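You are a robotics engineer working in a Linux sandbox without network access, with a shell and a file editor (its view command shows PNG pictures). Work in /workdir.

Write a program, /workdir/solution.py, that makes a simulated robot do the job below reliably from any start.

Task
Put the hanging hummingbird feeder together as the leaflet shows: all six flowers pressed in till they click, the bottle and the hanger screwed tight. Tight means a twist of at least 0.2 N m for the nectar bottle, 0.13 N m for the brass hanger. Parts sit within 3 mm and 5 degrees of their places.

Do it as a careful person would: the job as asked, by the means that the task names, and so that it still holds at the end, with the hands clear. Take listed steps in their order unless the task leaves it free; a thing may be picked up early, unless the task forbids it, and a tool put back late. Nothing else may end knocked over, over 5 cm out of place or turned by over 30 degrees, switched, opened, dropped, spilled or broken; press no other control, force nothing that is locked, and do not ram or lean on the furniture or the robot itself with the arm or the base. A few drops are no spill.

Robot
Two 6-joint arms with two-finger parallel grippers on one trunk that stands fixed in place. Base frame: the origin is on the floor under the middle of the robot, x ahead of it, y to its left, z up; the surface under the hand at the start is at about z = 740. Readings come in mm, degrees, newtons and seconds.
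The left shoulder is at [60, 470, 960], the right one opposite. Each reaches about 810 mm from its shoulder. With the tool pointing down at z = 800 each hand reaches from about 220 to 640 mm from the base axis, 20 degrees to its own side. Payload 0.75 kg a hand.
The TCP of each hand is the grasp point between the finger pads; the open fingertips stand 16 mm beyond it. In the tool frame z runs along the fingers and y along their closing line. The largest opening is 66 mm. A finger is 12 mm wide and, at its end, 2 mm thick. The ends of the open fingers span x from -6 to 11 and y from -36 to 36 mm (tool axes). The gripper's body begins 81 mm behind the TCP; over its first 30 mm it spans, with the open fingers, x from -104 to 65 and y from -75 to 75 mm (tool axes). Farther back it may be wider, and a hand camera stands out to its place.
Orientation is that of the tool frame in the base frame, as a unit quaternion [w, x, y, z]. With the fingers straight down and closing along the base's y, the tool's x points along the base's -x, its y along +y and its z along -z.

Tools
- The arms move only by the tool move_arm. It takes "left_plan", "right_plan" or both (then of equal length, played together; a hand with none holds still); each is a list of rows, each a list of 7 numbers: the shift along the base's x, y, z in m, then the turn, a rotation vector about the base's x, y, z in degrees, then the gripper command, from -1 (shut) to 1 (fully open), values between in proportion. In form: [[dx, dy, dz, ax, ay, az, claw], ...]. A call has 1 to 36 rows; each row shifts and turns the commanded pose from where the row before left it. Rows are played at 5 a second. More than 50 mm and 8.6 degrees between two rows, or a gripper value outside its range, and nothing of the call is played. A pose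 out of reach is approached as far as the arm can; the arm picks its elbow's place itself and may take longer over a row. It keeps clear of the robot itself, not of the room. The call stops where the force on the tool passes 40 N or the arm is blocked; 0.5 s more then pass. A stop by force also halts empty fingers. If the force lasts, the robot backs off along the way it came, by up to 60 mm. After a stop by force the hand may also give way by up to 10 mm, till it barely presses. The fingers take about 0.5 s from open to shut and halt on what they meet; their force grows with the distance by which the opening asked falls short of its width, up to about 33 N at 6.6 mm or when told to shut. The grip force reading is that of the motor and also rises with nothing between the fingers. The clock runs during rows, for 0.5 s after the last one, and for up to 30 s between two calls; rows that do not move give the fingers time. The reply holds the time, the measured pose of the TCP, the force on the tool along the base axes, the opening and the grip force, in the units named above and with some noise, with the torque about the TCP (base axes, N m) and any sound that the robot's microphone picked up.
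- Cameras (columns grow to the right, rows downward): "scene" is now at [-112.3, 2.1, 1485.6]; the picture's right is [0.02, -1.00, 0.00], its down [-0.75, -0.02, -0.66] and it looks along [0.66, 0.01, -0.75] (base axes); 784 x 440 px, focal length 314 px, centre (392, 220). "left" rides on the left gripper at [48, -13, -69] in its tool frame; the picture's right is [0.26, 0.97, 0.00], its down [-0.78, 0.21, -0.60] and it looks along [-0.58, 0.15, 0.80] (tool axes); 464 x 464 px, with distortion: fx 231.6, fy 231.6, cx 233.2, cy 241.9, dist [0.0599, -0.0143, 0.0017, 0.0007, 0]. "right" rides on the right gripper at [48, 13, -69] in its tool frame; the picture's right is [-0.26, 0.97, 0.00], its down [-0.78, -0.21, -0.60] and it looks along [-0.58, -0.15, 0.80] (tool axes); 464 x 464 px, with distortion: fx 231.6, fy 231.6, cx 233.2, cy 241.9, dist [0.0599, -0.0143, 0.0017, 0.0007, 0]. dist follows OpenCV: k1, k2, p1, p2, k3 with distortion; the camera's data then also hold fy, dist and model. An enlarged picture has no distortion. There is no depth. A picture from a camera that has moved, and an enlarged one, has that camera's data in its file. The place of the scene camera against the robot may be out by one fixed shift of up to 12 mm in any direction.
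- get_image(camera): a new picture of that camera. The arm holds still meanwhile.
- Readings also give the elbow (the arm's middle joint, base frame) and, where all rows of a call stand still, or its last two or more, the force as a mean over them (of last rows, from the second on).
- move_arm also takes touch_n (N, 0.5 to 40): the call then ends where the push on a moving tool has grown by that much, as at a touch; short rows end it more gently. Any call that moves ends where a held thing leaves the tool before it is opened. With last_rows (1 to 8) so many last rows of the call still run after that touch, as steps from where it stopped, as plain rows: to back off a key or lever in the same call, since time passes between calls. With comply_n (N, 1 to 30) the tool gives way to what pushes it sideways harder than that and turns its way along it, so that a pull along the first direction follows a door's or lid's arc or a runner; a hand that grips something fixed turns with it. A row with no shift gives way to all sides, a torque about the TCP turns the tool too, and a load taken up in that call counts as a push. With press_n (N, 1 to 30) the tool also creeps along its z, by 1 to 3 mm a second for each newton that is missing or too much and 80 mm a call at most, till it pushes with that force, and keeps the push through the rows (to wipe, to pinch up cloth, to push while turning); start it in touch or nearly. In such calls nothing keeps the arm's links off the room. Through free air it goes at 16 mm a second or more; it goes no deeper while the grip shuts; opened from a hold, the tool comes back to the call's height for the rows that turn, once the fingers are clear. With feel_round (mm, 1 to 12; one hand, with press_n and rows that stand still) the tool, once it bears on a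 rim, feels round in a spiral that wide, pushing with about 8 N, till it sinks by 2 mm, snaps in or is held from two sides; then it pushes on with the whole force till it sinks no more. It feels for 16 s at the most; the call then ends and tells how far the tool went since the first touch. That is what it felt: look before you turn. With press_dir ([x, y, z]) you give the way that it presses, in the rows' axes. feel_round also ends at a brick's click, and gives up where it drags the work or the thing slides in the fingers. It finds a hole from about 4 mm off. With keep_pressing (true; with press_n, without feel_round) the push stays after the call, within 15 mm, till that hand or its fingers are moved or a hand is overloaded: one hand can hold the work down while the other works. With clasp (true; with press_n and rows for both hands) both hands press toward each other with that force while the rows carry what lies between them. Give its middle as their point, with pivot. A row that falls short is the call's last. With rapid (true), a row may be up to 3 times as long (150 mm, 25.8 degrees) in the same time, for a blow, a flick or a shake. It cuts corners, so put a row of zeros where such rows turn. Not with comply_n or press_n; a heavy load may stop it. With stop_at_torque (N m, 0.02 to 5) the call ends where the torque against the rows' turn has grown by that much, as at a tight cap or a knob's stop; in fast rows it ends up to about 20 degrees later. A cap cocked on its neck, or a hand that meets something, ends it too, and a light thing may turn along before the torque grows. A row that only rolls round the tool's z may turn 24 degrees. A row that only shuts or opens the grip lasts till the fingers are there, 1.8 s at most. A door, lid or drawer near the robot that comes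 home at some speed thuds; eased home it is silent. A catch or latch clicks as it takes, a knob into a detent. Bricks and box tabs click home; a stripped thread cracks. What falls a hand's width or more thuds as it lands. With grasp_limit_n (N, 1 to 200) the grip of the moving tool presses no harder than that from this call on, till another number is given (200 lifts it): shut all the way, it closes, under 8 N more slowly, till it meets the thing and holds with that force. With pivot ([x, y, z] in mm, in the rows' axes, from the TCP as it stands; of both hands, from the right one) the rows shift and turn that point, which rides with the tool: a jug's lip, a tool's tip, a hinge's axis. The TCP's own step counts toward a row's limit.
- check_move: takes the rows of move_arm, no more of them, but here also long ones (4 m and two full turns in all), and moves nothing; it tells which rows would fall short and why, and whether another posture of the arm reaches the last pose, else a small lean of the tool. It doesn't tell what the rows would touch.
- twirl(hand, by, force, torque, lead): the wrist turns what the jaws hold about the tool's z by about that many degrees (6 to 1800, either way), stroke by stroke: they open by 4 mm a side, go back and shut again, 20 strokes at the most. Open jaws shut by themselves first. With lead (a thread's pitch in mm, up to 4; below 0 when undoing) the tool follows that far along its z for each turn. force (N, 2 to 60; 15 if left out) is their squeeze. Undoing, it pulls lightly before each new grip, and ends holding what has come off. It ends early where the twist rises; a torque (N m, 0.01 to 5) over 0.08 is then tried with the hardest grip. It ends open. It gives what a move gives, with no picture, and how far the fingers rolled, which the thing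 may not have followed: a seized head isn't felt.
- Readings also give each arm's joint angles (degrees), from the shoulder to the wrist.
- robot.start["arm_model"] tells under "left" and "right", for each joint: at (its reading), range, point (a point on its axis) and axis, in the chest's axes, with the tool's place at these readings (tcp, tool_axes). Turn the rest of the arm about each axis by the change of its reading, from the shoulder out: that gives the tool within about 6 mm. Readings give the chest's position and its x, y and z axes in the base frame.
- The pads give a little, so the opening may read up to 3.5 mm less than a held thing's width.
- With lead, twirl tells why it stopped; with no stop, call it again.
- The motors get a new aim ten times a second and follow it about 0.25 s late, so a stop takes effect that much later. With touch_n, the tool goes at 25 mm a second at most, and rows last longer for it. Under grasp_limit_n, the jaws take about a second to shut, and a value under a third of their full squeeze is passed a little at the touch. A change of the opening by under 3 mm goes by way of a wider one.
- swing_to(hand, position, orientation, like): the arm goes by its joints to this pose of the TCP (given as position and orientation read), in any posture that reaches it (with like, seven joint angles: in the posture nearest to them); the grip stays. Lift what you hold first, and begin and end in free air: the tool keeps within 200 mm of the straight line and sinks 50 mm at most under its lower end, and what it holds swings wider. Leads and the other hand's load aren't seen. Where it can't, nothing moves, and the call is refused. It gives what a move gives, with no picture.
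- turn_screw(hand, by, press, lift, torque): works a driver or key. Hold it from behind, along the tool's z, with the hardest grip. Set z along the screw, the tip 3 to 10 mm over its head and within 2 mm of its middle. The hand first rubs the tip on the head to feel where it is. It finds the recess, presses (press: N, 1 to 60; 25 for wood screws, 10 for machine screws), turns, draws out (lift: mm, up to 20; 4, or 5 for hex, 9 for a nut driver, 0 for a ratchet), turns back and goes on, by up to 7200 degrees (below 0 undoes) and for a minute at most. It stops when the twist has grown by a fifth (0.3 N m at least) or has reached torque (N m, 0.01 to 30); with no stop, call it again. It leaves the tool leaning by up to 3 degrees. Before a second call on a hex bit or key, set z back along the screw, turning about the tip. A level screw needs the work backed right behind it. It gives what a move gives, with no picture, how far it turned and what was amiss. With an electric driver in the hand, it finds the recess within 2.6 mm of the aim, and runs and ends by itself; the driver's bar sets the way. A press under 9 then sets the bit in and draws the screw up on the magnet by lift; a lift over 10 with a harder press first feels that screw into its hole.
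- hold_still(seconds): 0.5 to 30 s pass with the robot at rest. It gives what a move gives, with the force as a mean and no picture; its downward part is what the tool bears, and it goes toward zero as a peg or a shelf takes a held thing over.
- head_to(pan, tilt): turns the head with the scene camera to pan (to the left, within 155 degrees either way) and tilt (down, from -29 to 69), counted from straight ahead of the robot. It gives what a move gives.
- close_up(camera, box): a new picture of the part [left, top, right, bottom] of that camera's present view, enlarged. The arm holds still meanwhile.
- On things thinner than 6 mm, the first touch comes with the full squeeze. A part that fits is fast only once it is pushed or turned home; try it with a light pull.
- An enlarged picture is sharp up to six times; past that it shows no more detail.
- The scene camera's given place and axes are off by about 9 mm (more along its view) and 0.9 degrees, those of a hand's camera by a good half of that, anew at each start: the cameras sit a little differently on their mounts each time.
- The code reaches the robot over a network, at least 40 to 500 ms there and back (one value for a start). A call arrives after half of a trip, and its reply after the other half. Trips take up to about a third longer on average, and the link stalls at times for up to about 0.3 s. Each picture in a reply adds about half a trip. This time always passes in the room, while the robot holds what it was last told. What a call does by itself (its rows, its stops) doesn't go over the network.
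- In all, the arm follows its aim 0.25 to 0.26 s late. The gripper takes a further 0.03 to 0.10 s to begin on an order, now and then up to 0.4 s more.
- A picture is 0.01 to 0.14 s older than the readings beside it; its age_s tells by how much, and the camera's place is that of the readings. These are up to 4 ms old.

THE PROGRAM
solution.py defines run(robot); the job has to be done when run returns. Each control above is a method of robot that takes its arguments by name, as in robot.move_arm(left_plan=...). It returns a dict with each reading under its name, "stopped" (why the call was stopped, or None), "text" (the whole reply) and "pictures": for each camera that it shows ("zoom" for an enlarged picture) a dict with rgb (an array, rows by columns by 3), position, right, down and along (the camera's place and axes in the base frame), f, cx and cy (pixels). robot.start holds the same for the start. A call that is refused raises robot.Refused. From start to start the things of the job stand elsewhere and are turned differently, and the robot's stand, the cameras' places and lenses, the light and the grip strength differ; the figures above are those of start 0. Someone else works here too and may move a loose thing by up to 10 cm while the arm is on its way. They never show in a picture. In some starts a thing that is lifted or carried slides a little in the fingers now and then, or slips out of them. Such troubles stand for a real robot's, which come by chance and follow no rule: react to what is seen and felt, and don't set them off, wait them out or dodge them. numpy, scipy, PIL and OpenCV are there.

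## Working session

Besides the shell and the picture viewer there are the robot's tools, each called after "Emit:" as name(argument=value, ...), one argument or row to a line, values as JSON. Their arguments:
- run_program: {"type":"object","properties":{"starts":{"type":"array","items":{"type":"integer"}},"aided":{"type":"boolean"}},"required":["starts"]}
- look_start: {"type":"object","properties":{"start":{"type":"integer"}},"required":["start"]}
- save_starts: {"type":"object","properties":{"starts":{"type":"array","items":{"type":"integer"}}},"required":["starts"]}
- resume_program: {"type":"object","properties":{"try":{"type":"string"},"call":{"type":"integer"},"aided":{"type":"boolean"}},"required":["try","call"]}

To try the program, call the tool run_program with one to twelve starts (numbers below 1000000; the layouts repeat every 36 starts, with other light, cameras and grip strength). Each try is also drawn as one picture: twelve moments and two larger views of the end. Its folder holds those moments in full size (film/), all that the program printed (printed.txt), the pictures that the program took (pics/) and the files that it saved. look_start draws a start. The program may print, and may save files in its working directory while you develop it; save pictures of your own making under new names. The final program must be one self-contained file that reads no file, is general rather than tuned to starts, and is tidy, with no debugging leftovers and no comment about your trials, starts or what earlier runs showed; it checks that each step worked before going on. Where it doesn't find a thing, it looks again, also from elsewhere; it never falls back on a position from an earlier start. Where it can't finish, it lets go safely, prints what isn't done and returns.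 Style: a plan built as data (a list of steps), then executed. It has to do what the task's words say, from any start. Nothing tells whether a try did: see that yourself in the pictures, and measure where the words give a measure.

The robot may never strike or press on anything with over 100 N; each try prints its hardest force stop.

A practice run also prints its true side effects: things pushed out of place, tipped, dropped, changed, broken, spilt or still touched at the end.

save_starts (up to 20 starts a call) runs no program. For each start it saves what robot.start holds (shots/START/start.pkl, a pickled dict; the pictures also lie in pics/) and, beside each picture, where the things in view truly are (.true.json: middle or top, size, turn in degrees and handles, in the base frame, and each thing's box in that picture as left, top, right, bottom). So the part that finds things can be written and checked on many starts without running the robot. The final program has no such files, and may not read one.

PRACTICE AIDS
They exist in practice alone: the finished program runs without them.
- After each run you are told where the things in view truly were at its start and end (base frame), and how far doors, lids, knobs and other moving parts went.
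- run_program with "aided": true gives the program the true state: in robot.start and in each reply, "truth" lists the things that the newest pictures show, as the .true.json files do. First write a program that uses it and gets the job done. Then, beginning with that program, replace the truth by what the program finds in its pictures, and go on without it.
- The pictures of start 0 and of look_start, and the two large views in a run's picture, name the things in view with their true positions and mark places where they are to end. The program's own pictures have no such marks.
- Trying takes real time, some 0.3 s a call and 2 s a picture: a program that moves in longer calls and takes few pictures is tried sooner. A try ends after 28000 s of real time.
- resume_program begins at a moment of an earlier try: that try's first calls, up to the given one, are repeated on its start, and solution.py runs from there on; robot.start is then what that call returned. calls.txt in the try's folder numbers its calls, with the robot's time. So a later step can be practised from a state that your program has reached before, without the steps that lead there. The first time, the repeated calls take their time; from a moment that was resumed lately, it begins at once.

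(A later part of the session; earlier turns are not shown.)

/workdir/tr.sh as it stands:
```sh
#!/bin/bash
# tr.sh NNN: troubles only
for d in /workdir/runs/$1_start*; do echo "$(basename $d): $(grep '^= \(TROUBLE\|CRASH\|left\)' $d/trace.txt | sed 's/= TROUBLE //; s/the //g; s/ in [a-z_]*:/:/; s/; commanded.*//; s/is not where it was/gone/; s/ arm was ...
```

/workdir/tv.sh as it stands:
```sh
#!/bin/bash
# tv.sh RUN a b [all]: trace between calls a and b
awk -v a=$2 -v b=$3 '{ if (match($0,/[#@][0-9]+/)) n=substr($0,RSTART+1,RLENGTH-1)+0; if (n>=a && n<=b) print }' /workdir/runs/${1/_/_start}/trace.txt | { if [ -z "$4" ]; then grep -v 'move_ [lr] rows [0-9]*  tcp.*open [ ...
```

Emit:
run_program(
  starts=[32,33,34,35,56,60,61,65,73,75,83,84],
)

```text
start 32: the program ran to its end; ended at 1445 s after 682 calls; force stops 0; side effects: none; picture: runs/046_start32/film.png
truly, at the start (base frame, mm): feeder basin middle [409.0, 209.0, 764.0], turned -62.0 degrees; perch ring middle [399.0, 474.0, 763.0], turned -98.0 degrees; feeder cover middle [337.0, -41.0, 758.0], turned 115.0 degrees; ant moat middle [588.0, 163.0, 753.0], turned -13.0 degrees; feeder flower middle [452.0, -265.0, 749.0], turned 106.0 degrees; feeder flower middle [321.0, -261.0, 749.0], turned 134.0 degrees; feeder flower middle [385.0, -282.0, 749.0], turned -34.0 degrees; feeder flower middle [312.0, 73.0, 749.0], turned -124.0 degrees; feeder flower middle [549.0, -157.0, 749.0], turned 34.0 degrees; feeder flower middle [469.0, 2.0, 758.0], turned 122.0 degrees; nectar bottle middle [562.0, -69.0, 821.0], turned -60.0 degrees; brass hanger middle [537.0, 33.0, 764.0], turned -47.0 degrees; right feeder parts board middle [410.0, -105.0, 752.0], turned -90.0 degrees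; left feeder parts board middle [399.0, 474.0, 749.0], turned -98.0 degrees
truly, at the end (base frame, mm): feeder basin middle [407.0, 188.0, 764.0], turned -92.0 degrees; perch ring middle [406.0, 188.0, 756.0], turned -149.0 degrees; feeder cover middle [408.0, 187.0, 781.0], turned 94.0 degrees; ant moat middle [406.0, 188.0, 913.0], turned 144.0 degrees; feeder flower middle [411.0, 143.0, 776.0], turned -82.0 degrees; feeder flower middle [447.0, 168.0, 776.0], turned 22.0 degrees; feeder flower middle [444.0, 212.0, 776.0], turned -76.0 degrees; feeder flower middle [404.0, 231.0, 776.0], turned -123.0 degrees; feeder flower middle [371.0, 162.0, 776.0], turned -125.0 degrees; feeder flower middle [368.0, 206.0, 776.0], turned 172.0 degrees; nectar bottle middle [407.0, 188.0, 858.0], turned -44.0 degrees; brass hanger middle [407.0, 188.0, 947.0], turned -172.0 degrees; left feeder parts board middle [399.0, 474.0, 749.0], turned -98.0 degrees
ring onto basin: the left arm was stopped: stopped in row 5 (left hand): the held thing left the tool; the commanded pose is now the measured one

start 33: the program ran to its end; ended at 1763 s after 831 calls; force stops 0; side effects: none; picture: runs/046_start33/film.png
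truly, at the start (base frame, mm): feeder basin middle [497.0, 80.0, 764.0], turned 150.0 degrees; perch ring middle [400.0, 355.0, 763.0], turned -94.0 degrees; feeder cover middle [310.0, -115.0, 758.0], turned -25.0 degrees; ant moat middle [463.0, -210.0, 762.0], turned -17.0 degrees; feeder flower middle [361.0, 22.0, 749.0], turned 175.0 degrees; feeder flower middle [548.0, -266.0, 748.0], turned -80.0 degrees; feeder flower middle [444.0, -270.0, 758.0], turned -166.0 degrees; feeder flower middle [253.0, -271.0, 749.0], turned 45.0 degrees; feeder flower middle [449.0, -344.0, 749.0], turned -168.0 degrees; feeder flower middle [375.0, 79.0, 749.0], turned -174.0 degrees; nectar bottle middle [585.0, -84.0, 821.0], turned 38.0 degrees; brass hanger middle [379.0, -367.0, 761.0], turned -53.0 degrees; right feeder parts board middle [410.0, -155.0, 752.0], turned -90.0 degrees; left feeder parts board middle [400.0, 355.0, 749.0], turned -94.0 degrees
truly, at the end (base frame, mm): feeder basin middle [392.0, 120.0, 764.0], turned 35.0 degrees; perch ring middle [392.0, 119.0, 756.0], turned -141.0 degrees; feeder cover middle [392.0, 119.0, 781.0], turned 100.0 degrees; ant moat middle [391.0, 120.0, 913.0], turned 69.0 degrees; feeder flower middle [358.0, 91.0, 776.0], turned -52.0 degrees; feeder flower middle [425.0, 147.0, 776.0], turned 22.0 degrees; feeder flower middle [433.0, 104.0, 776.0], turned 100.0 degrees; feeder flower middle [384.0, 162.0, 776.0], turned 168.0 degrees; feeder flower middle [350.0, 134.0, 776.0], turned 161.0 degrees; feeder flower middle [399.0, 76.0, 776.0], turned -50.0 degrees; nectar bottle middle [392.0, 120.0, 858.0], turned 150.0 degrees; brass hanger middle [392.0, 120.0, 947.0], turned 145.0 degrees; left feeder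 parts board middle [400.0, 355.0, 749.0], turned -94.0 degrees
flower onto cover: the flower does not go into its port
flower onto cover: the flower is not where it was

start 34: the program ran to its end; ended at 1014 s after 440 calls; force stops 0; side effects: none; picture: runs/046_start34/film.png
truly, at the start (base frame, mm): feeder basin middle [436.0, 240.0, 764.0], turned -106.0 degrees; perch ring middle [494.0, 497.0, 763.0], turned -96.0 degrees; feeder cover middle [451.0, 14.0, 758.0], turned -14.0 degrees; ant moat middle [380.0, -259.0, 753.0], turned 147.0 degrees; feeder flower middle [491.0, -198.0, 749.0], turned -176.0 degrees; feeder flower middle [338.0, 81.0, 749.0], turned 90.0 degrees; feeder flower middle [584.0, 195.0, 749.0], turned -4.0 degrees; feeder flower middle [661.0, -147.0, 749.0], turned 42.0 degrees; feeder flower middle [624.0, 107.0, 749.0], turned 53.0 degrees; feeder flower middle [374.0, -94.0, 749.0], turned -53.0 degrees; nectar bottle middle [688.0, -9.0, 821.0], turned -168.0 degrees; brass hanger middle [466.0, -273.0, 761.0], turned 177.0 degrees; right feeder parts board middle [510.0, -55.0, 752.0], turned -90.0 degrees; left feeder parts board middle [494.0, 497.0, 749.0], turned -96.0 degrees
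truly, at the end (base frame, mm): feeder basin middle [436.0, 239.0, 764.0], turned -106.0 degrees; perch ring middle [435.0, 240.0, 756.0], turned -121.0 degrees; feeder cover middle [436.0, 239.0, 781.0], turned -2.0 degrees; ant moat middle [380.0, -259.0, 753.0], turned 147.0 degrees; feeder flower middle [459.0, 276.0, 776.0], turned 119.0 degrees; feeder flower middle [392.0, 240.0, 776.0], turned 138.0 degrees; feeder flower middle [415.0, 278.0, 776.0], turned -53.0 degrees; feeder flower middle [480.0, 238.0, 776.0], turned -45.0 degrees; feeder flower middle [413.0, 201.0, 776.0], turned -63.0 degrees; feeder flower middle [457.0, 200.0, 776.0], turned -111.0 degrees; nectar bottle middle [688.0, -9.0, 821.0], turned -168.0 degrees; brass hanger middle [466.0, -273.0, 761.0], turned 177.0 degrees; left feeder parts board middle [494.0, 497.0, 749.0], turned -96.0 degrees
bottle onto basin: the bottle is out of reach
bottle onto basin: the bottle is out of reach
bottle onto basin: the bottle is out of reach
bottle onto basin: the bottle is out of reach
bottle onto basin: the bottle is not where it was
bottle onto basin: no loose bottle is to be seen
bottle onto basin: the bottle is out of reach
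bottle onto basin: the bottle is out of reach

start 35: the program ran to its end; ended at 1962 s after 803 calls; force stops 0; side effects: none; picture: runs/046_start35/film.png
truly, at the start (base frame, mm): feeder basin middle [525.0, 230.0, 764.0], turned 101.0 degrees; perch ring middle [403.0, 462.0, 763.0], turned -95.0 degrees; feeder cover middle [354.0, -5.0, 758.0], turned -90.0 degrees; ant moat middle [448.0, -235.0, 753.0], turned 32.0 degrees; feeder flower middle [451.0, -153.0, 758.0], turned 167.0 degrees; feeder flower middle [269.0, -125.0, 749.0], turned -146.0 degrees; feeder flower middle [379.0, 93.0, 749.0], turned 155.0 degrees; feeder flower middle [467.0, -51.0, 758.0], turned -5.0 degrees; feeder flower middle [248.0, -36.0, 749.0], turned 9.0 degrees; feeder flower middle [561.0, -11.0, 749.0], turned 123.0 degrees; nectar bottle middle [363.0, 246.0, 821.0], turned 138.0 degrees; brass hanger middle [367.0, -207.0, 761.0], turned 152.0 degrees; right feeder parts board middle [410.0, -55.0, 752.0], turned -90.0 degrees; left feeder parts board middle [403.0, 462.0, 749.0], turned -95.0 degrees; feeder leaflet middle [787.0, 100.0, 873.0], turned -103.0 degrees
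truly, at the end (base frame, mm): feeder basin middle [533.0, 222.0, 764.0], turned 55.0 degrees; perch ring middle [534.0, 222.0, 756.0], turned -165.0 degrees; feeder cover middle [534.0, 222.0, 781.0], turned -111.0 degrees; ant moat middle [532.0, 222.0, 913.0], turned 80.0 degrees; feeder flower middle [518.0, 181.0, 776.0], turned -42.0 degrees; feeder flower middle [577.0, 228.0, 776.0], turned 177.0 degrees; feeder flower middle [550.0, 262.0, 776.0], turned 102.0 degrees; feeder flower middle [490.0, 215.0, 776.0], turned -81.0 degrees; feeder flower middle [561.0, 187.0, 776.0], turned -43.0 degrees; feeder flower middle [506.0, 256.0, 776.0], turned -162.0 degrees; nectar bottle middle [533.0, 222.0, 858.0], turned -130.0 degrees; brass hanger middle [539.0, 211.0, 951.0], turned -66.0 degrees; left feeder parts board middle [403.0, 462.0, 749.0], turned -95.0 degrees
hanger onto bottle: the hanger has slipped out of the fingers
hanger onto bottle: the hanger has slipped out of the fingers
hanger onto bottle: the hanger has shifted in the fingers
hanger onto bottle: the hanger is not where it was
hanger onto bottle: the hanger is not where it was
hanger onto bottle: the hanger is not where it was
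hanger onto bottle: the hanger is not where it was
hanger onto bottle: the hanger is not where it was

start 56: the program ran to its end; ended at 1216 s after 602 calls; force stops 0; side effects: none; picture: runs/046_start56/film.png
truly, at the start (base frame, mm): feeder basin middle [421.0, 351.0, 764.0], turned -166.0 degrees; perch ring middle [464.0, 577.0, 763.0], turned -92.0 degrees; feeder cover middle [354.0, 95.0, 758.0], turned -90.0 degrees; ant moat middle [482.0, -2.0, 762.0], turned -32.0 degrees; feeder flower middle [546.0, 5.0, 749.0], turned -99.0 degrees; feeder flower middle [406.0, 186.0, 749.0], turned -68.0 degrees; feeder flower middle [270.0, 199.0, 749.0], turned -61.0 degrees; feeder flower middle [327.0, 205.0, 749.0], turned 49.0 degrees; feeder flower middle [301.0, -99.0, 749.0], turned 177.0 degrees; feeder flower middle [301.0, 252.0, 749.0], turned 78.0 degrees; nectar bottle middle [667.0, 108.0, 769.0], turned -100.0 degrees; brass hanger middle [460.0, -122.0, 751.0], turned -6.0 degrees; right feeder parts board middle [410.0, 45.0, 752.0], turned -90.0 degrees; left feeder parts board middle [464.0, 577.0, 749.0], turned -92.0 degrees
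truly, at the end (base frame, mm): feeder basin middle [430.0, 347.0, 764.0], turned 161.0 degrees; perch ring middle [431.0, 346.0, 756.0], turned -166.0 degrees; feeder cover middle [431.0, 348.0, 781.0], turned -95.0 degrees; ant moat middle [430.0, 347.0, 913.0], turned -166.0 degrees; feeder flower middle [467.0, 322.0, 776.0], turned -88.0 degrees; feeder flower middle [391.0, 329.0, 776.0], turned 8.0 degrees; feeder flower middle [427.0, 304.0, 776.0], turned 68.0 degrees; feeder flower middle [395.0, 373.0, 776.0], turned 58.0 degrees; feeder flower middle [471.0, 366.0, 776.0], turned 99.0 degrees; feeder flower middle [435.0, 391.0, 776.0], turned 29.0 degrees; nectar bottle middle [430.0, 347.0, 858.0], turned -129.0 degrees; brass hanger middle [430.0, 347.0, 947.0], turned -65.0 degrees; left feeder parts board middle [464.0, 577.0, 749.0], turned -92.0 degrees
moat onto bottle: the moat is not where it was

start 60: the program ran to its end; ended at 1371 s after 679 calls; force stops 0; side effects: none; picture: runs/046_start60/film.png
truly, at the start (base frame, mm): feeder basin middle [614.0, 243.0, 764.0], turned -1.0 degrees; perch ring middle [573.0, 482.0, 763.0], turned -97.0 degrees; feeder cover middle [454.0, -5.0, 758.0], turned -90.0 degrees; ant moat middle [383.0, 185.0, 753.0], turned 72.0 degrees; feeder flower middle [530.0, -235.0, 749.0], turned -153.0 degrees; feeder flower middle [609.0, -151.0, 758.0], turned -163.0 degrees; feeder flower middle [536.0, -180.0, 749.0], turned -101.0 degrees; feeder flower middle [363.0, -61.0, 749.0], turned -38.0 degrees; feeder flower middle [454.0, -107.0, 760.0], turned 149.0 degrees; feeder flower middle [479.0, -219.0, 749.0], turned -134.0 degrees; nectar bottle middle [724.0,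 136.0, 769.0], turned -15.0 degrees; brass hanger middle [464.0, 107.0, 761.0], turned 125.0 degrees; right feeder parts board middle [510.0, -55.0, 752.0], turned -90.0 degrees; left feeder parts board middle [573.0, 482.0, 749.0], turned -97.0 degrees
truly, at the end (base frame, mm): feeder basin middle [506.0, 262.0, 764.0], turned -70.0 degrees; perch ring middle [506.0, 261.0, 756.0], turned -141.0 degrees; feeder cover middle [507.0, 261.0, 781.0], turned 84.0 degrees; ant moat middle [506.0, 261.0, 913.0], turned 73.0 degrees; feeder flower middle [467.0, 243.0, 776.0], turned -51.0 degrees; feeder flower middle [547.0, 278.0, 776.0], turned 127.0 degrees; feeder flower middle [512.0, 305.0, 776.0], turned -72.0 degrees; feeder flower middle [502.0, 217.0, 776.0], turned 47.0 degrees; feeder flower middle [543.0, 235.0, 776.0], turned 40.0 degrees; feeder flower middle [472.0, 287.0, 776.0], turned -81.0 degrees; nectar bottle middle [506.0, 262.0, 858.0], turned 64.0 degrees; brass hanger middle [506.0, 262.0, 947.0], turned -90.0 degrees

start 61: the program ran to its end; ended at 1525 s after 719 calls; force stops 0; side effects: none; picture: runs/046_start61/film.png
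truly, at the start (base frame, mm): feeder basin middle [549.0, 221.0, 764.0], turned 169.0 degrees; perch ring middle [385.0, 470.0, 763.0], turned -93.0 degrees; feeder cover middle [379.0, 2.0, 758.0], turned 88.0 degrees; ant moat middle [583.0, -28.0, 753.0], turned 78.0 degrees; feeder flower middle [312.0, 171.0, 749.0], turned 16.0 degrees; feeder flower middle [245.0, 6.0, 749.0], turned -66.0 degrees; feeder flower middle [481.0, -246.0, 749.0], turned 90.0 degrees; feeder flower middle [442.0, -114.0, 758.0], turned -84.0 degrees; feeder flower middle [351.0, -293.0, 749.0], turned 135.0 degrees; feeder flower middle [261.0, -215.0, 749.0], turned -107.0 degrees; nectar bottle middle [579.0, 52.0, 821.0], turned -161.0 degrees; brass hanger middle [607.0, -103.0, 761.0], turned 136.0 degrees; right feeder parts board middle [410.0, -105.0, 752.0], turned -90.0 degrees
truly, at the end (base frame, mm): feeder basin middle [482.0, 224.0, 764.0], turned 129.0 degrees; perch ring middle [482.0, 224.0, 756.0], turned -129.0 degrees; feeder cover middle [483.0, 224.0, 781.0], turned 105.0 degrees; ant moat middle [483.0, 224.0, 913.0], turned 151.0 degrees; feeder flower middle [472.0, 266.0, 776.0], turned -7.0 degrees; feeder flower middle [441.0, 236.0, 776.0], turned 85.0 degrees; feeder flower middle [494.0, 181.0, 776.0], turned -100.0 degrees; feeder flower middle [452.0, 193.0, 776.0], turned 27.0 degrees; feeder flower middle [515.0, 255.0, 776.0], turned 92.0 degrees; feeder flower middle [526.0, 212.0, 776.0], turned 11.0 degrees; nectar bottle middle [482.0, 224.0, 858.0], turned -78.0 degrees; brass hanger middle [482.0, 224.0, 947.0], turned -75.0 degrees; left feeder parts board middle [385.0, 470.0, 749.0], turned -93.0 degrees

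start 65: the program ran to its end; ended at 1811 s after 761 calls; force stops 0; side effects: none; picture: runs/046_start65/film.png
truly, at the start (base frame, mm): feeder basin middle [524.0, 60.0, 764.0], turned 111.0 degrees; perch ring middle [457.0, 391.0, 763.0], turned -92.0 degrees; feeder cover middle [409.0, -143.0, 758.0], turned -88.0 degrees; ant moat middle [619.0, -217.0, 758.0], turned 115.0 degrees; feeder flower middle [554.0, -80.0, 758.0], turned 180.0 degrees; feeder flower middle [322.0, -355.0, 749.0], turned 137.0 degrees; feeder flower middle [299.0, -276.0, 749.0], turned -70.0 degrees; feeder flower middle [501.0, -86.0, 758.0], turned -62.0 degrees; feeder flower middle [515.0, -291.0, 758.0], turned -174.0 degrees; feeder flower middle [298.0, -160.0, 749.0], turned -76.0 degrees; nectar bottle middle [395.0, -386.0, 821.0], turned -132.0 degrees; brass hanger middle [382.0, 31.0, 761.0], turned -73.0 degrees; right feeder parts board middle [466.0, -191.0, 752.0], turned -88.0 degrees
truly, at the end (base frame, mm): feeder basin middle [419.0, 150.0, 764.0], turned 151.0 degrees; perch ring middle [418.0, 150.0, 756.0], turned -153.0 degrees; feeder cover middle [418.0, 149.0, 781.0], turned -48.0 degrees; ant moat middle [419.0, 150.0, 913.0], turned -160.0 degrees; feeder flower middle [375.0, 140.0, 776.0], turned -113.0 degrees; feeder flower middle [432.0, 191.0, 776.0], turned -53.0 degrees; feeder flower middle [461.0, 158.0, 776.0], turned -143.0 degrees; feeder flower middle [389.0, 182.0, 776.0], turned 30.0 degrees; feeder flower middle [447.0, 116.0, 776.0], turned 84.0 degrees; feeder flower middle [404.0, 107.0, 776.0], turned -150.0 degrees; nectar bottle middle [419.0, 150.0, 858.0], turned 15.0 degrees; brass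 hanger middle [419.0, 150.0, 947.0], turned 88.0 degrees; left feeder parts board middle [457.0, 391.0, 749.0], turned -92.0 degrees
flower onto cover: the left arm was stopped: stopped in row 4 (left hand): the arm was blocked (forearm on something outside); the commanded pose is now the measured one
flower onto cover: the left arm was stopped: stopped in row 7 (left hand): the arm was blocked; the commanded pose is now the measured one

start 73: the program ran to its end; ended at 1349 s after 682 calls; force stops 0; side effects: none; picture: runs/046_start73/film.png
truly, at the start (base frame, mm): feeder basin middle [554.0, 301.0, 764.0], turned -141.0 degrees; perch ring middle [444.0, 551.0, 763.0], turned -83.0 degrees; feeder cover middle [361.0, 119.0, 758.0], turned -93.0 degrees; ant moat middle [500.0, -118.0, 762.0], turned -173.0 degrees; feeder flower middle [486.0, -44.0, 758.0], turned 8.0 degrees; feeder flower middle [346.0, 19.0, 758.0], turned -171.0 degrees; feeder flower middle [461.0, 130.0, 749.0], turned -48.0 degrees; feeder flower middle [605.0, -85.0, 749.0], turned 6.0 degrees; feeder flower middle [340.0, -138.0, 749.0], turned -88.0 degrees; feeder flower middle [468.0, -194.0, 749.0], turned 68.0 degrees; nectar bottle middle [627.0, 1.0, 821.0], turned -137.0 degrees; brass hanger middle [610.0, 116.0, 761.0], turned 134.0 degrees; right feeder parts board middle [460.0, -5.0, 752.0], turned -90.0 degrees; left feeder parts board middle [444.0, 551.0, 749.0], turned -83.0 degrees
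truly, at the end (base frame, mm): feeder basin middle [543.0, 285.0, 764.0], turned 169.0 degrees; perch ring middle [543.0, 284.0, 756.0], turned -155.0 degrees; feeder cover middle [543.0, 284.0, 781.0], turned -113.0 degrees; ant moat middle [542.0, 285.0, 913.0], turned -159.0 degrees; feeder flower middle [499.0, 279.0, 776.0], turned -120.0 degrees; feeder flower middle [516.0, 319.0, 776.0], turned -173.0 degrees; feeder flower middle [525.0, 244.0, 776.0], turned -168.0 degrees; feeder flower middle [569.0, 249.0, 776.0], turned -57.0 degrees; feeder flower middle [586.0, 289.0, 776.0], turned -1.0 degrees; nectar bottle middle [543.0, 285.0, 858.0], turned 13.0 degrees; brass hanger middle [543.0, 285.0, 947.0], turned -38.0 degrees; left feeder parts board middle [444.0, 551.0, 749.0], turned -83.0 degrees
cover onto basin: the cover is not where it was

start 75: the program ran to its end; ended at 1454 s after 687 calls; force stops 0; side effects: none; picture: runs/046_start75/film.png
truly, at the start (base frame, mm): feeder basin middle [428.0, 295.0, 764.0], turned -100.0 degrees; perch ring middle [349.0, 539.0, 763.0], turned -84.0 degrees; feeder cover middle [290.0, 101.0, 758.0], turned -112.0 degrees; ant moat middle [590.0, 33.0, 753.0], turned -20.0 degrees; feeder flower middle [294.0, -176.0, 749.0], turned -90.0 degrees; feeder flower middle [415.0, 138.0, 749.0], turned 90.0 degrees; feeder flower middle [386.0, -20.0, 758.0], turned -175.0 degrees; feeder flower middle [465.0, 128.0, 749.0], turned -138.0 degrees; feeder flower middle [284.0, 212.0, 749.0], turned -159.0 degrees; feeder flower middle [321.0, -14.0, 758.0], turned -159.0 degrees; nectar bottle middle [407.0, -85.0, 830.0], turned -49.0 degrees; brass hanger middle [532.0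, -104.0, 750.0], turned -84.0 degrees; right feeder parts board middle [360.0, -5.0, 752.0], turned -90.0 degrees; left feeder parts board middle [349.0, 539.0, 749.0], turned -84.0 degrees; red sock middle [595.0, -203.0, 748.0], its own corners (two of the hem, then the upper outer ends) [[453.0, -171.0, 752.0], [589.0, -269.0, 748.0], [746.0, -191.0, 751.0], [718.0, -142.0, 756.0]], the middle of its top edge [566.0, -199.0, 746.0], 100% lying open; red sock middle [595.0, -199.0, 742.0], its own corners (two of the hem, then the upper outer ends) [[452.0, -167.0, 744.0], [589.0, -266.0, 742.0], [747.0, -188.0, 743.0], [717.0, -136.0, 745.0]], the middle of its top edge [566.0, -195.0, 741.0], 100% lying open
truly, at the end (base frame, mm): feeder basin middle [429.0, 276.0, 764.0], turned -124.0 degrees; perch ring middle [430.0, 277.0, 756.0], turned -140.0 degrees; feeder cover middle [429.0, 276.0, 781.0], turned -97.0 degrees; ant moat middle [428.0, 276.0, 913.0], turned 135.0 degrees; feeder flower middle [434.0, 320.0, 776.0], turned -113.0 degrees; feeder flower middle [388.0, 259.0, 776.0], turned 147.0 degrees; feeder flower middle [464.0, 250.0, 776.0], turned -97.0 degrees; feeder flower middle [424.0, 232.0, 776.0], turned 19.0 degrees; feeder flower middle [394.0, 302.0, 776.0], turned 1.0 degrees; feeder flower middle [469.0, 293.0, 776.0], turned -40.0 degrees; nectar bottle middle [429.0, 276.0, 858.0], turned 126.0 degrees; brass hanger middle [429.0, 276.0, 947.0], turned -18.0 degrees; left feeder parts board middle [349.0, 539.0, 749.0], turned -84.0 degrees
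flower onto cover: the flower is not where it was

start 83: the program ran to its end; ended at 1501 s after 661 calls; force stops 0; side effects: none; picture: runs/046_start83/film.png
truly, at the start (base frame, mm): feeder basin middle [321.0, 236.0, 764.0], turned -154.0 degrees; perch ring middle [475.0, 488.0, 763.0], turned -92.0 degrees; feeder cover middle [322.0, 24.0, 758.0], turned -19.0 degrees; ant moat middle [537.0, 156.0, 753.0], turned 51.0 degrees; feeder flower middle [438.0, -123.0, 758.0], turned 130.0 degrees; feeder flower middle [308.0, -151.0, 760.0], turned -90.0 degrees; feeder flower middle [435.0, -67.0, 758.0], turned -71.0 degrees; feeder flower middle [432.0, 28.0, 758.0], turned 45.0 degrees; feeder flower middle [254.0, -103.0, 749.0], turned 126.0 degrees; feeder flower middle [355.0, -237.0, 749.0], turned -140.0 degrees; nectar bottle middle [587.0, -61.0, 821.0], turned -31.0 degrees; brass hanger middle [477.0, 105.0, 750.0], turned -174.0 degrees; right feeder parts board middle [410.0, -55.0, 752.0], turned -90.0 degrees; left feeder parts board middle [475.0, 488.0, 749.0], turned -92.0 degrees
truly, at the end (base frame, mm): feeder basin middle [310.0, 227.0, 764.0], turned 131.0 degrees; perch ring middle [310.0, 225.0, 756.0], turned 151.0 degrees; feeder cover middle [309.0, 226.0, 781.0], turned -64.0 degrees; ant moat middle [309.0, 227.0, 913.0], turned 22.0 degrees; feeder flower middle [285.0, 190.0, 776.0], turned -89.0 degrees; feeder flower middle [329.0, 187.0, 776.0], turned 95.0 degrees; feeder flower middle [265.0, 229.0, 776.0], turned 173.0 degrees; feeder flower middle [334.0, 263.0, 776.0], turned -30.0 degrees; feeder flower middle [290.0, 266.0, 776.0], turned -17.0 degrees; feeder flower middle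 [353.0, 224.0, 776.0], turned 109.0 degrees; nectar bottle middle [310.0, 227.0, 858.0], turned 81.0 degrees; brass hanger middle [310.0, 227.0, 947.0], turned 54.0 degrees; left feeder parts board middle [475.0, 488.0, 749.0], turned -92.0 degrees

start 84: the program ran to its end; ended at 1729 s after 783 calls; force stops 0; side effects: none; picture: runs/046_start84/film.png
truly, at the start (base frame, mm): feeder basin middle [397.0, 337.0, 764.0], turned 88.0 degrees; perch ring middle [453.0, 581.0, 763.0], turned -96.0 degrees; feeder cover middle [353.0, 127.0, 758.0], turned -180.0 degrees; ant moat middle [487.0, 13.0, 762.0], turned 109.0 degrees; feeder flower middle [395.0, -95.0, 749.0], turned -139.0 degrees; feeder flower middle [582.0, 67.0, 749.0], turned -122.0 degrees; feeder flower middle [355.0, 33.0, 757.0], turned 22.0 degrees; feeder flower middle [264.0, -137.0, 749.0], turned 107.0 degrees; feeder flower middle [491.0, -56.0, 758.0], turned -38.0 degrees; feeder flower middle [385.0, 222.0, 749.0], turned 117.0 degrees; nectar bottle middle [501.0, 264.0, 769.0], turned 173.0 degrees; brass hanger middle [335.0, -111.0, 761.0], turned 56.0 degrees; right feeder parts board middle [394.0, 56.0, 752.0], turned -94.0 degrees; left feeder parts board middle [453.0, 581.0, 749.0], turned -96.0 degrees
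truly, at the end (base frame, mm): feeder basin middle [342.0, 311.0, 764.0], turned 46.0 degrees; perch ring middle [343.0, 311.0, 756.0], turned -171.0 degrees; feeder cover middle [342.0, 311.0, 781.0], turned 171.0 degrees; ant moat middle [341.0, 311.0, 913.0], turned -79.0 degrees; feeder flower middle [385.0, 304.0, 776.0], turned -101.0 degrees; feeder flower middle [311.0, 292.0, 787.0], turned 140.0 degrees; feeder flower middle [298.0, 317.0, 776.0], turned 92.0 degrees; feeder flower middle [369.0, 345.0, 776.0], turned -102.0 degrees; feeder flower middle [357.0, 270.0, 776.0], turned 119.0 degrees; feeder flower middle [326.0, 352.0, 776.0], turned 86.0 degrees; nectar bottle middle [342.0, 311.0, 858.0], turned 46.0 degrees; brass hanger middle [342.0, 311.0, 947.0], turned -78.0 degrees; left feeder parts board middle [453.0, 581.0, 749.0], turned -96.0 degrees
hanger onto bottle: the hanger has shifted in the fingers
hanger onto bottle: the hanger has shifted in the fingers
```

```bash
cd /workdir && ./tr.sh 046 && grep -n "^= \|snap\|pop\|poke\|thud" runs/046_start84/trace.txt | sed 's/tcp.*open/open/' | cut -c1-130
```

```text
046_start32: @33: left: held thing left tool;@528: hanger lies otherwise than it seemed;= left [] cpu 322;
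046_start33: @264: flower does not go into its port;@398: flower gone;= left [] cpu 371;
046_start34: @304: bottle is out of reach;@317: bottle is out of reach;@327: bottle is out of reach;@337: bottle is out of reach;@371: bottle gone;@417: no loose bottle is to be seen;@428: bottle is out of reach;@438: bottle is out of reach;= left ['bottle', 'moat', 'hanger', 'flower'] cpu 289;
046_start35: @588: hanger has slipped out of fingers;@612: hanger has slipped out of fingers;@660: hanger has shifted in fingers;@678: hanger gone;@693: hanger gone;@716: hanger gone;@756: hanger gone;@797: hanger gone;= left ['hanger', 'flower'] cpu 466;
046_start56: @248: bottle lies otherwise than it seemed;@402: moat gone;= left [] cpu 273;
046_start60: = left [] cpu 297;
046_start61: = left [] cpu 293;
046_start65: @397: left: arm was blocked (forearm on something outside);@402: left: arm was blocked;= left [] cpu 353;
046_start73: @54: cover gone;= left [] cpu 258;
046_start75: @91: flower gone;= left [] cpu 311;
046_start83: = left [] cpu 267;
046_start84: @521: hanger has shifted in fingers;@579: hanger has shifted in fingers;= left [] cpu 342;
46:= basin ok 0-43 ?
83:= ring ok 43-67 ?
122:= cover ok 67-93 ?
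152:    #116 move_ l rows 16 {'press_n': 10, 'feel_round': 3} open 21.1 the left went: [-0.8, 0.0, -1.3] heard: snap stopped in ro
163:= flower ok 93-120 ?
190:    #140 move_ l rows 16 {'press_n': 10, 'feel_round': 3} open 21.1 the left went: [0.4, -0.2, -1.8] heard: snap stopped in ro
201:= flower ok 120-144 ? ?
233:    #169 move_ l rows 16 {'press_n': 10, 'feel_round': 3} open 20.9 the left went: [0.1, 0.8, -0.9] heard: snap stopped in row
244:= flower ok 144-173 ? ? ?
306:    #224 move_ l rows 16 {'press_n': 10, 'feel_round': 3} open 21.1 the left went: [-2.9, 2.2, -10.5] heard: snap stopped in r
317:= flower ok 173-228 ? ? ? ?
356:    #260 move_ l rows 16 {'press_n': 10, 'feel_round': 3} open 21.1 the left went: [0.2, 2.7, -9.8] heard: snap stopped in row
367:= flower ok 228-264 ? ? ? ? ?
411:poke flower left @295 cpu 145
421:    #303 move_ l rows 10 {'press_n': 12} open 0.0 heard: snap
430:= flower ok 264-307 ? ? ? ? ? ?
440:= flower ok 307-307 ? ? ? ? ? ?
463:    #324 move_ l rows 6  open 66.0 heard: pop
650:= bottle ok 307-440 ?
691:= moat ok 440-468 ?
761:= TROUBLE @521 in hover: the hanger has shifted in the fingers
831:= TROUBLE @579 in hover: the hanger has shifted in the fingers
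838:    #583 move_ l rows 2  open 36.0 heard: thud
1067:= hanger ok 468-730 ?
1071:poke flower left @730 cpu 322
1085:poke flower left @739 cpu 324
1099:poke flower left @748 cpu 328
1114:poke flower left @758 cpu 332
1129:poke flower left @768 cpu 337
1144:poke flower left @778 cpu 341
1147:= flower ok 730-778 ? ? ? ? ? ?
1154:= left [] cpu 342
```

View /workdir/runs/046_start84/film.png

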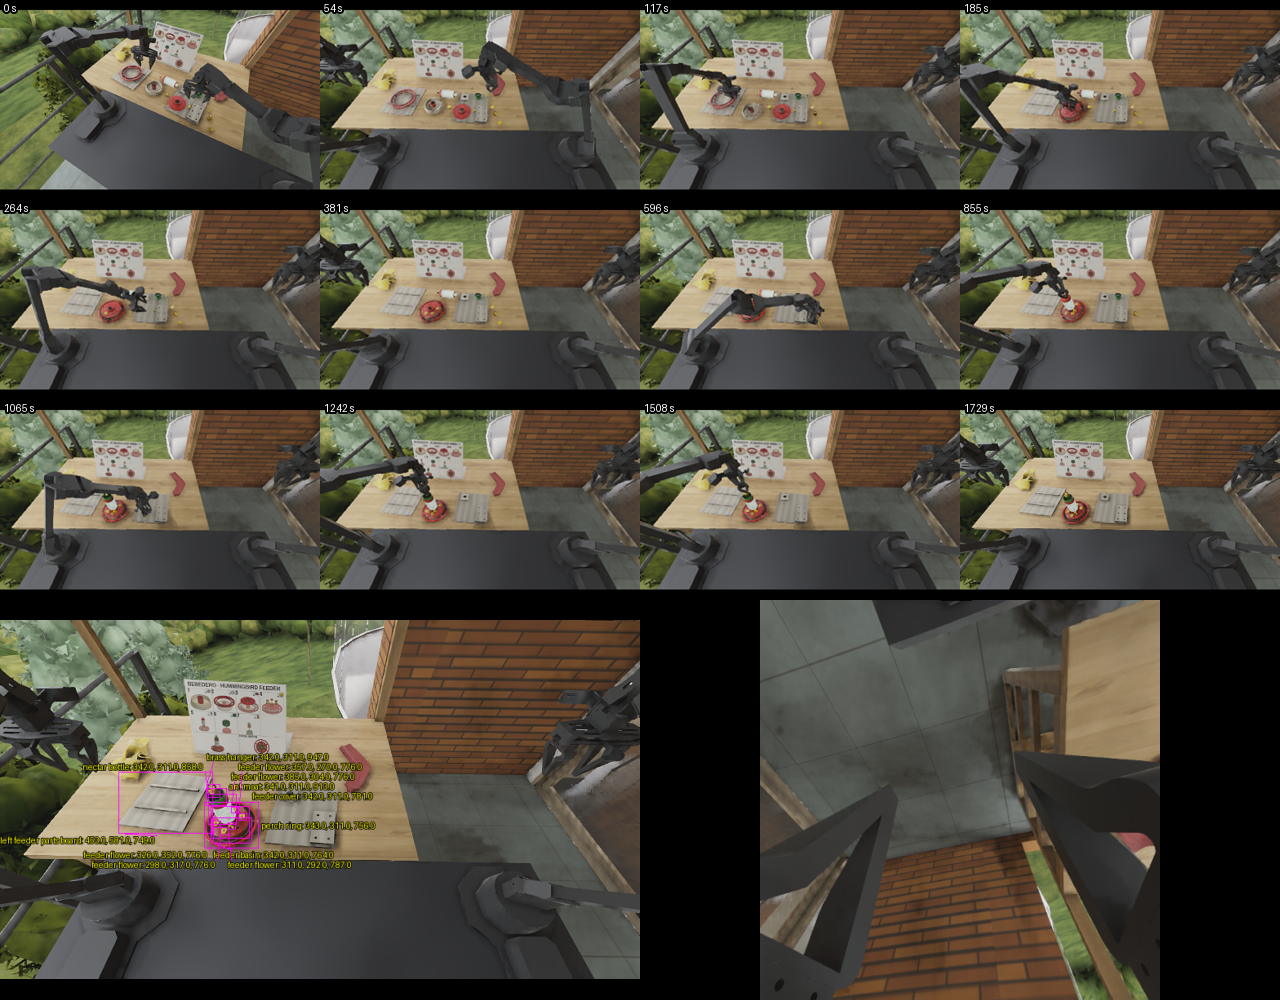

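```bash
cd /workdir && W=140 ./tv.sh 046_84 307 345 all | head -60; W=140 ./tv.sh 046_84 730 780 | head -50; ls runs/046_start84 | grep look | awk -F'[k.]' '$2>=307 && $2<=345 || $2>=730' | tr '\n' ' '
```

```text
look#307 l RIN BOT COV FLO FLO FLO FLO FLO
= flower ok 264-307 ? ? ? ? ? ?
CHECKPOINT 307 flower
press_home flower @307
clicks @307
clicks @307
clicks @307
clicks @307
clicks @307
clicks @307
clicks @307
= flower ok 307-307 ? ? ? ? ? ?
CHECKPOINT 307 bottle
screw_on bottle @307
examine bottle @307
pick bottle left spin 83 slant -66 cost 14 @307
#308 l rows 17 tcp [499.5,302.3,832.3] F [-4,1,0] T -0.01 open 66.0 
look#309 l RIN BOT MOA HAN
#310 l rows 5 tcp [500.3,283.7,802.4] F [-2,1,1] T 0.01 open 66.0 
look#311 l RIN BOT MOA HAN
#312 l rows 2 tcp [500.5,283.3,802.4] F [-2,1,0] T -0.02 open 66.0 
#313 l rows 3 tcp [501,277.7,788.9] F [-1,-0,1] T -0.03 open 66.0 
#314 l rows 4 tcp [498.2,270.9,771.9] F [0,-0,1] T -0.04 open 66.0 
#315 l rows 2 tcp [498.2,270.9,771.9] F [-2,2,2] T 0.01 open 56.4 
#316 l rows 5 tcp [495.5,272.2,808.6] F [-0,0,-3] T 0.03 open 56.4 
look#317 l RIN BOT* HAN
set_down bottle @317
#318 l rows 36 tcp [352.5,125.2,910] F [4,-2,-2] T -0.03 open 56.4 
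#319 l rows 4 tcp [350.6,125.6,874] F [1,-1,0] T -0.00 open 56.4 
look#320 l BOT* MOA
#321 l rows 4 tcp [348.7,125.9,848.3] F [1,-0,1] T -0.03 open 56.4 
#322 l rows 5 tcp [348.4,126.4,837.8] F [-2,2,-0] T -0.00 open 56.4 
release bottle @322
#323 l rows 2 tcp [349.2,125.6,838.6] F [-1,1,2] T 0.01 open 66.0 
#324 l rows 6 tcp [349.8,161.1,856.6] F [1,-2,-3] T 0.00 open 66.0 heard: pop
look#325 l BOT MOA
examine bottle @325
pick bottle left spin 300 slant 0 cost 5 @325
#326 l rows 36 tcp [349.6,123.7,935.7] F [1,-0,2] T -0.01 open 66.0 
#327 l rows 1 tcp [349.2,123.9,934.9] F [1,-0,2] T -0.03 open 66.0 
look#328 l RIN BOT MOA
#329 l rows 5 tcp [346.4,123.8,896.4] F [1,-1,1] T 0.05 open 66.0 
look#330 l RIN BOT MOA
#331 l rows 2 tcp [346.4,124.5,896.4] F [1,-0,2] T -0.00 open 66.0 
#332 l rows 4 tcp [347.5,121.5,882.7] F [1,0,1] T -0.00 open 66.0 
#333 l rows 4 tcp [347,122.4,865] F [1,-1,1] T 0.04 open 66.0 
#334 l rows 2 tcp [347.4,122.8,864.8] F [-2,2,4] T -0.01 open 56.9 
#335 l rows 5 tcp [346.9,123.4,902.4] F [-1,0,-3] T 0.00 open 56.9 
look#336 l RIN BOT*
lower_in bottle @336
hover bottle @336
#337 l rows 36 tcp [349.8,334.7,943.3] F [2,-1,-2] T 0.02 open 56.9 
#338 l rows 2 tcp [349.3,335.7,943.6] F [3,-2,-1] T -0.02 open 56.9 
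look#339 l RIN BOT* COV FLO flo FLO FLO
#340 l rows 4 tcp [346.3,339.1,915.6] F [1,-1,1] T 0.02 open 56.9 
#341 l rows 3 tcp [347.9,339.7,913.9] F [0,-1,1] T 0.02 open 56.9 
look#342 l RIN BOT* COV FLO flo FLO
#343 l rows 3 tcp [348.3,340.3,911.5] F [-0,-0,1] T 0.02 open 56.9 
#344 l rows 3 tcp [347.5,338.7,910.8] F [-1,2,0] T 0.01 open 56.9 
#345 l rows 3 tcp [347.4,338.7,910] F [-1,0,-1] T -0.01 open 56.9 
look#730 l RIN BOT COV MOA HAN
height -0.1 entry 12.5 true ?
= hanger ok 468-730 ?
CHECKPOINT 730 flower
press_home flower @730
clicks @730
poke flower left @730
clicks @730
look#732 l RIN BOT COV flo flo flo
clicks @734
#735 l rows 10 {p: 12} tcp [375.2,268.4,799.5] F [-7,4,12] T 0.00 open 0.0 
clicks @735
#736 l rows 10 {p: 22} tcp [375.7,268.2,799.1] F [-8,6,24] T -0.05 open 0.0 
#737 l rows 4 {p: 1} tcp [375.2,268.1,800] F [0,-0,2] T -0.03 open 0.0 
clicks @739
poke flower left @739
clicks @739
look#741 l RIN bot COV FLO FLO FLO FLO
clicks @743
#744 l rows 10 {p: 12} tcp [380.9,350.2,798.6] F [3,3,15] T 0.01 open 0.0 
clicks @744
#745 l rows 10 {p: 22} tcp [381.2,350.1,798.3] F [-2,4,25] T 0.01 open 0.0 
#746 l rows 4 {p: 1} tcp [378.6,349.8,799.3] F [1,-0,-0] T -0.03 open 0.0 
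clicks @748
poke flower left @748
clicks @748
look#751 l RIN BOT COV FLO flo FLO
clicks @753
#754 l rows 10 {p: 12} tcp [316.7,260.8,790.3] F [-5,4,12] T 0.00 open 0.0 
clicks @754
#755 l rows 10 {p: 22} tcp [317.1,260.6,790] F [-6,5,22] T 0.00 open 0.0 
#756 l rows 4 {p: 1} tcp [316.2,260.7,790.6] F [-1,0,-0] T 0.01 open 0.0 
clicks @758
poke flower left @758
clicks @758
look#761 l rin BOT COV FLO FLO FLO FLO
clicks @763
#764 l rows 10 {p: 12} tcp [317.6,360.1,798.8] F [1,-0,12] T 0.05 open 0.0 
clicks @764
#765 l rows 10 {p: 22} tcp [318.7,359.4,798.7] F [-3,2,17] T 0.02 open 0.0 
#766 l rows 4 {p: 1} tcp [314.1,359.7,799.3] F [2,-1,3] T 0.00 open 0.0 
clicks @768
poke flower left @768
clicks @768
look#771 l RIN BOT COV FLO FLO flo FLO
clicks @773
#774 l rows 10 {p: 12} tcp [392.9,298.8,799.5] F [-7,3,13] T -0.01 open 0.0 
clicks @774
#775 l rows 10 {p: 22} tcp [393.4,298.6,799.2] F [-8,6,23] T -0.02 open 0.0 
#776 l rows 4 {p: 1} tcp [393,298.5,799.9] F [1,0,3] T 0.01 open 0.0 
look0307.jpg look0309.jpg look0311.jpg look0317.jpg look0320.jpg look0325.jpg look0328.jpg look0330.jpg look0336.jpg look0339.jpg look0342.jpg look0730.jpg look0732.jpg look0741.jpg look0751.jpg look0761.jpg look0771.jpg 
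```

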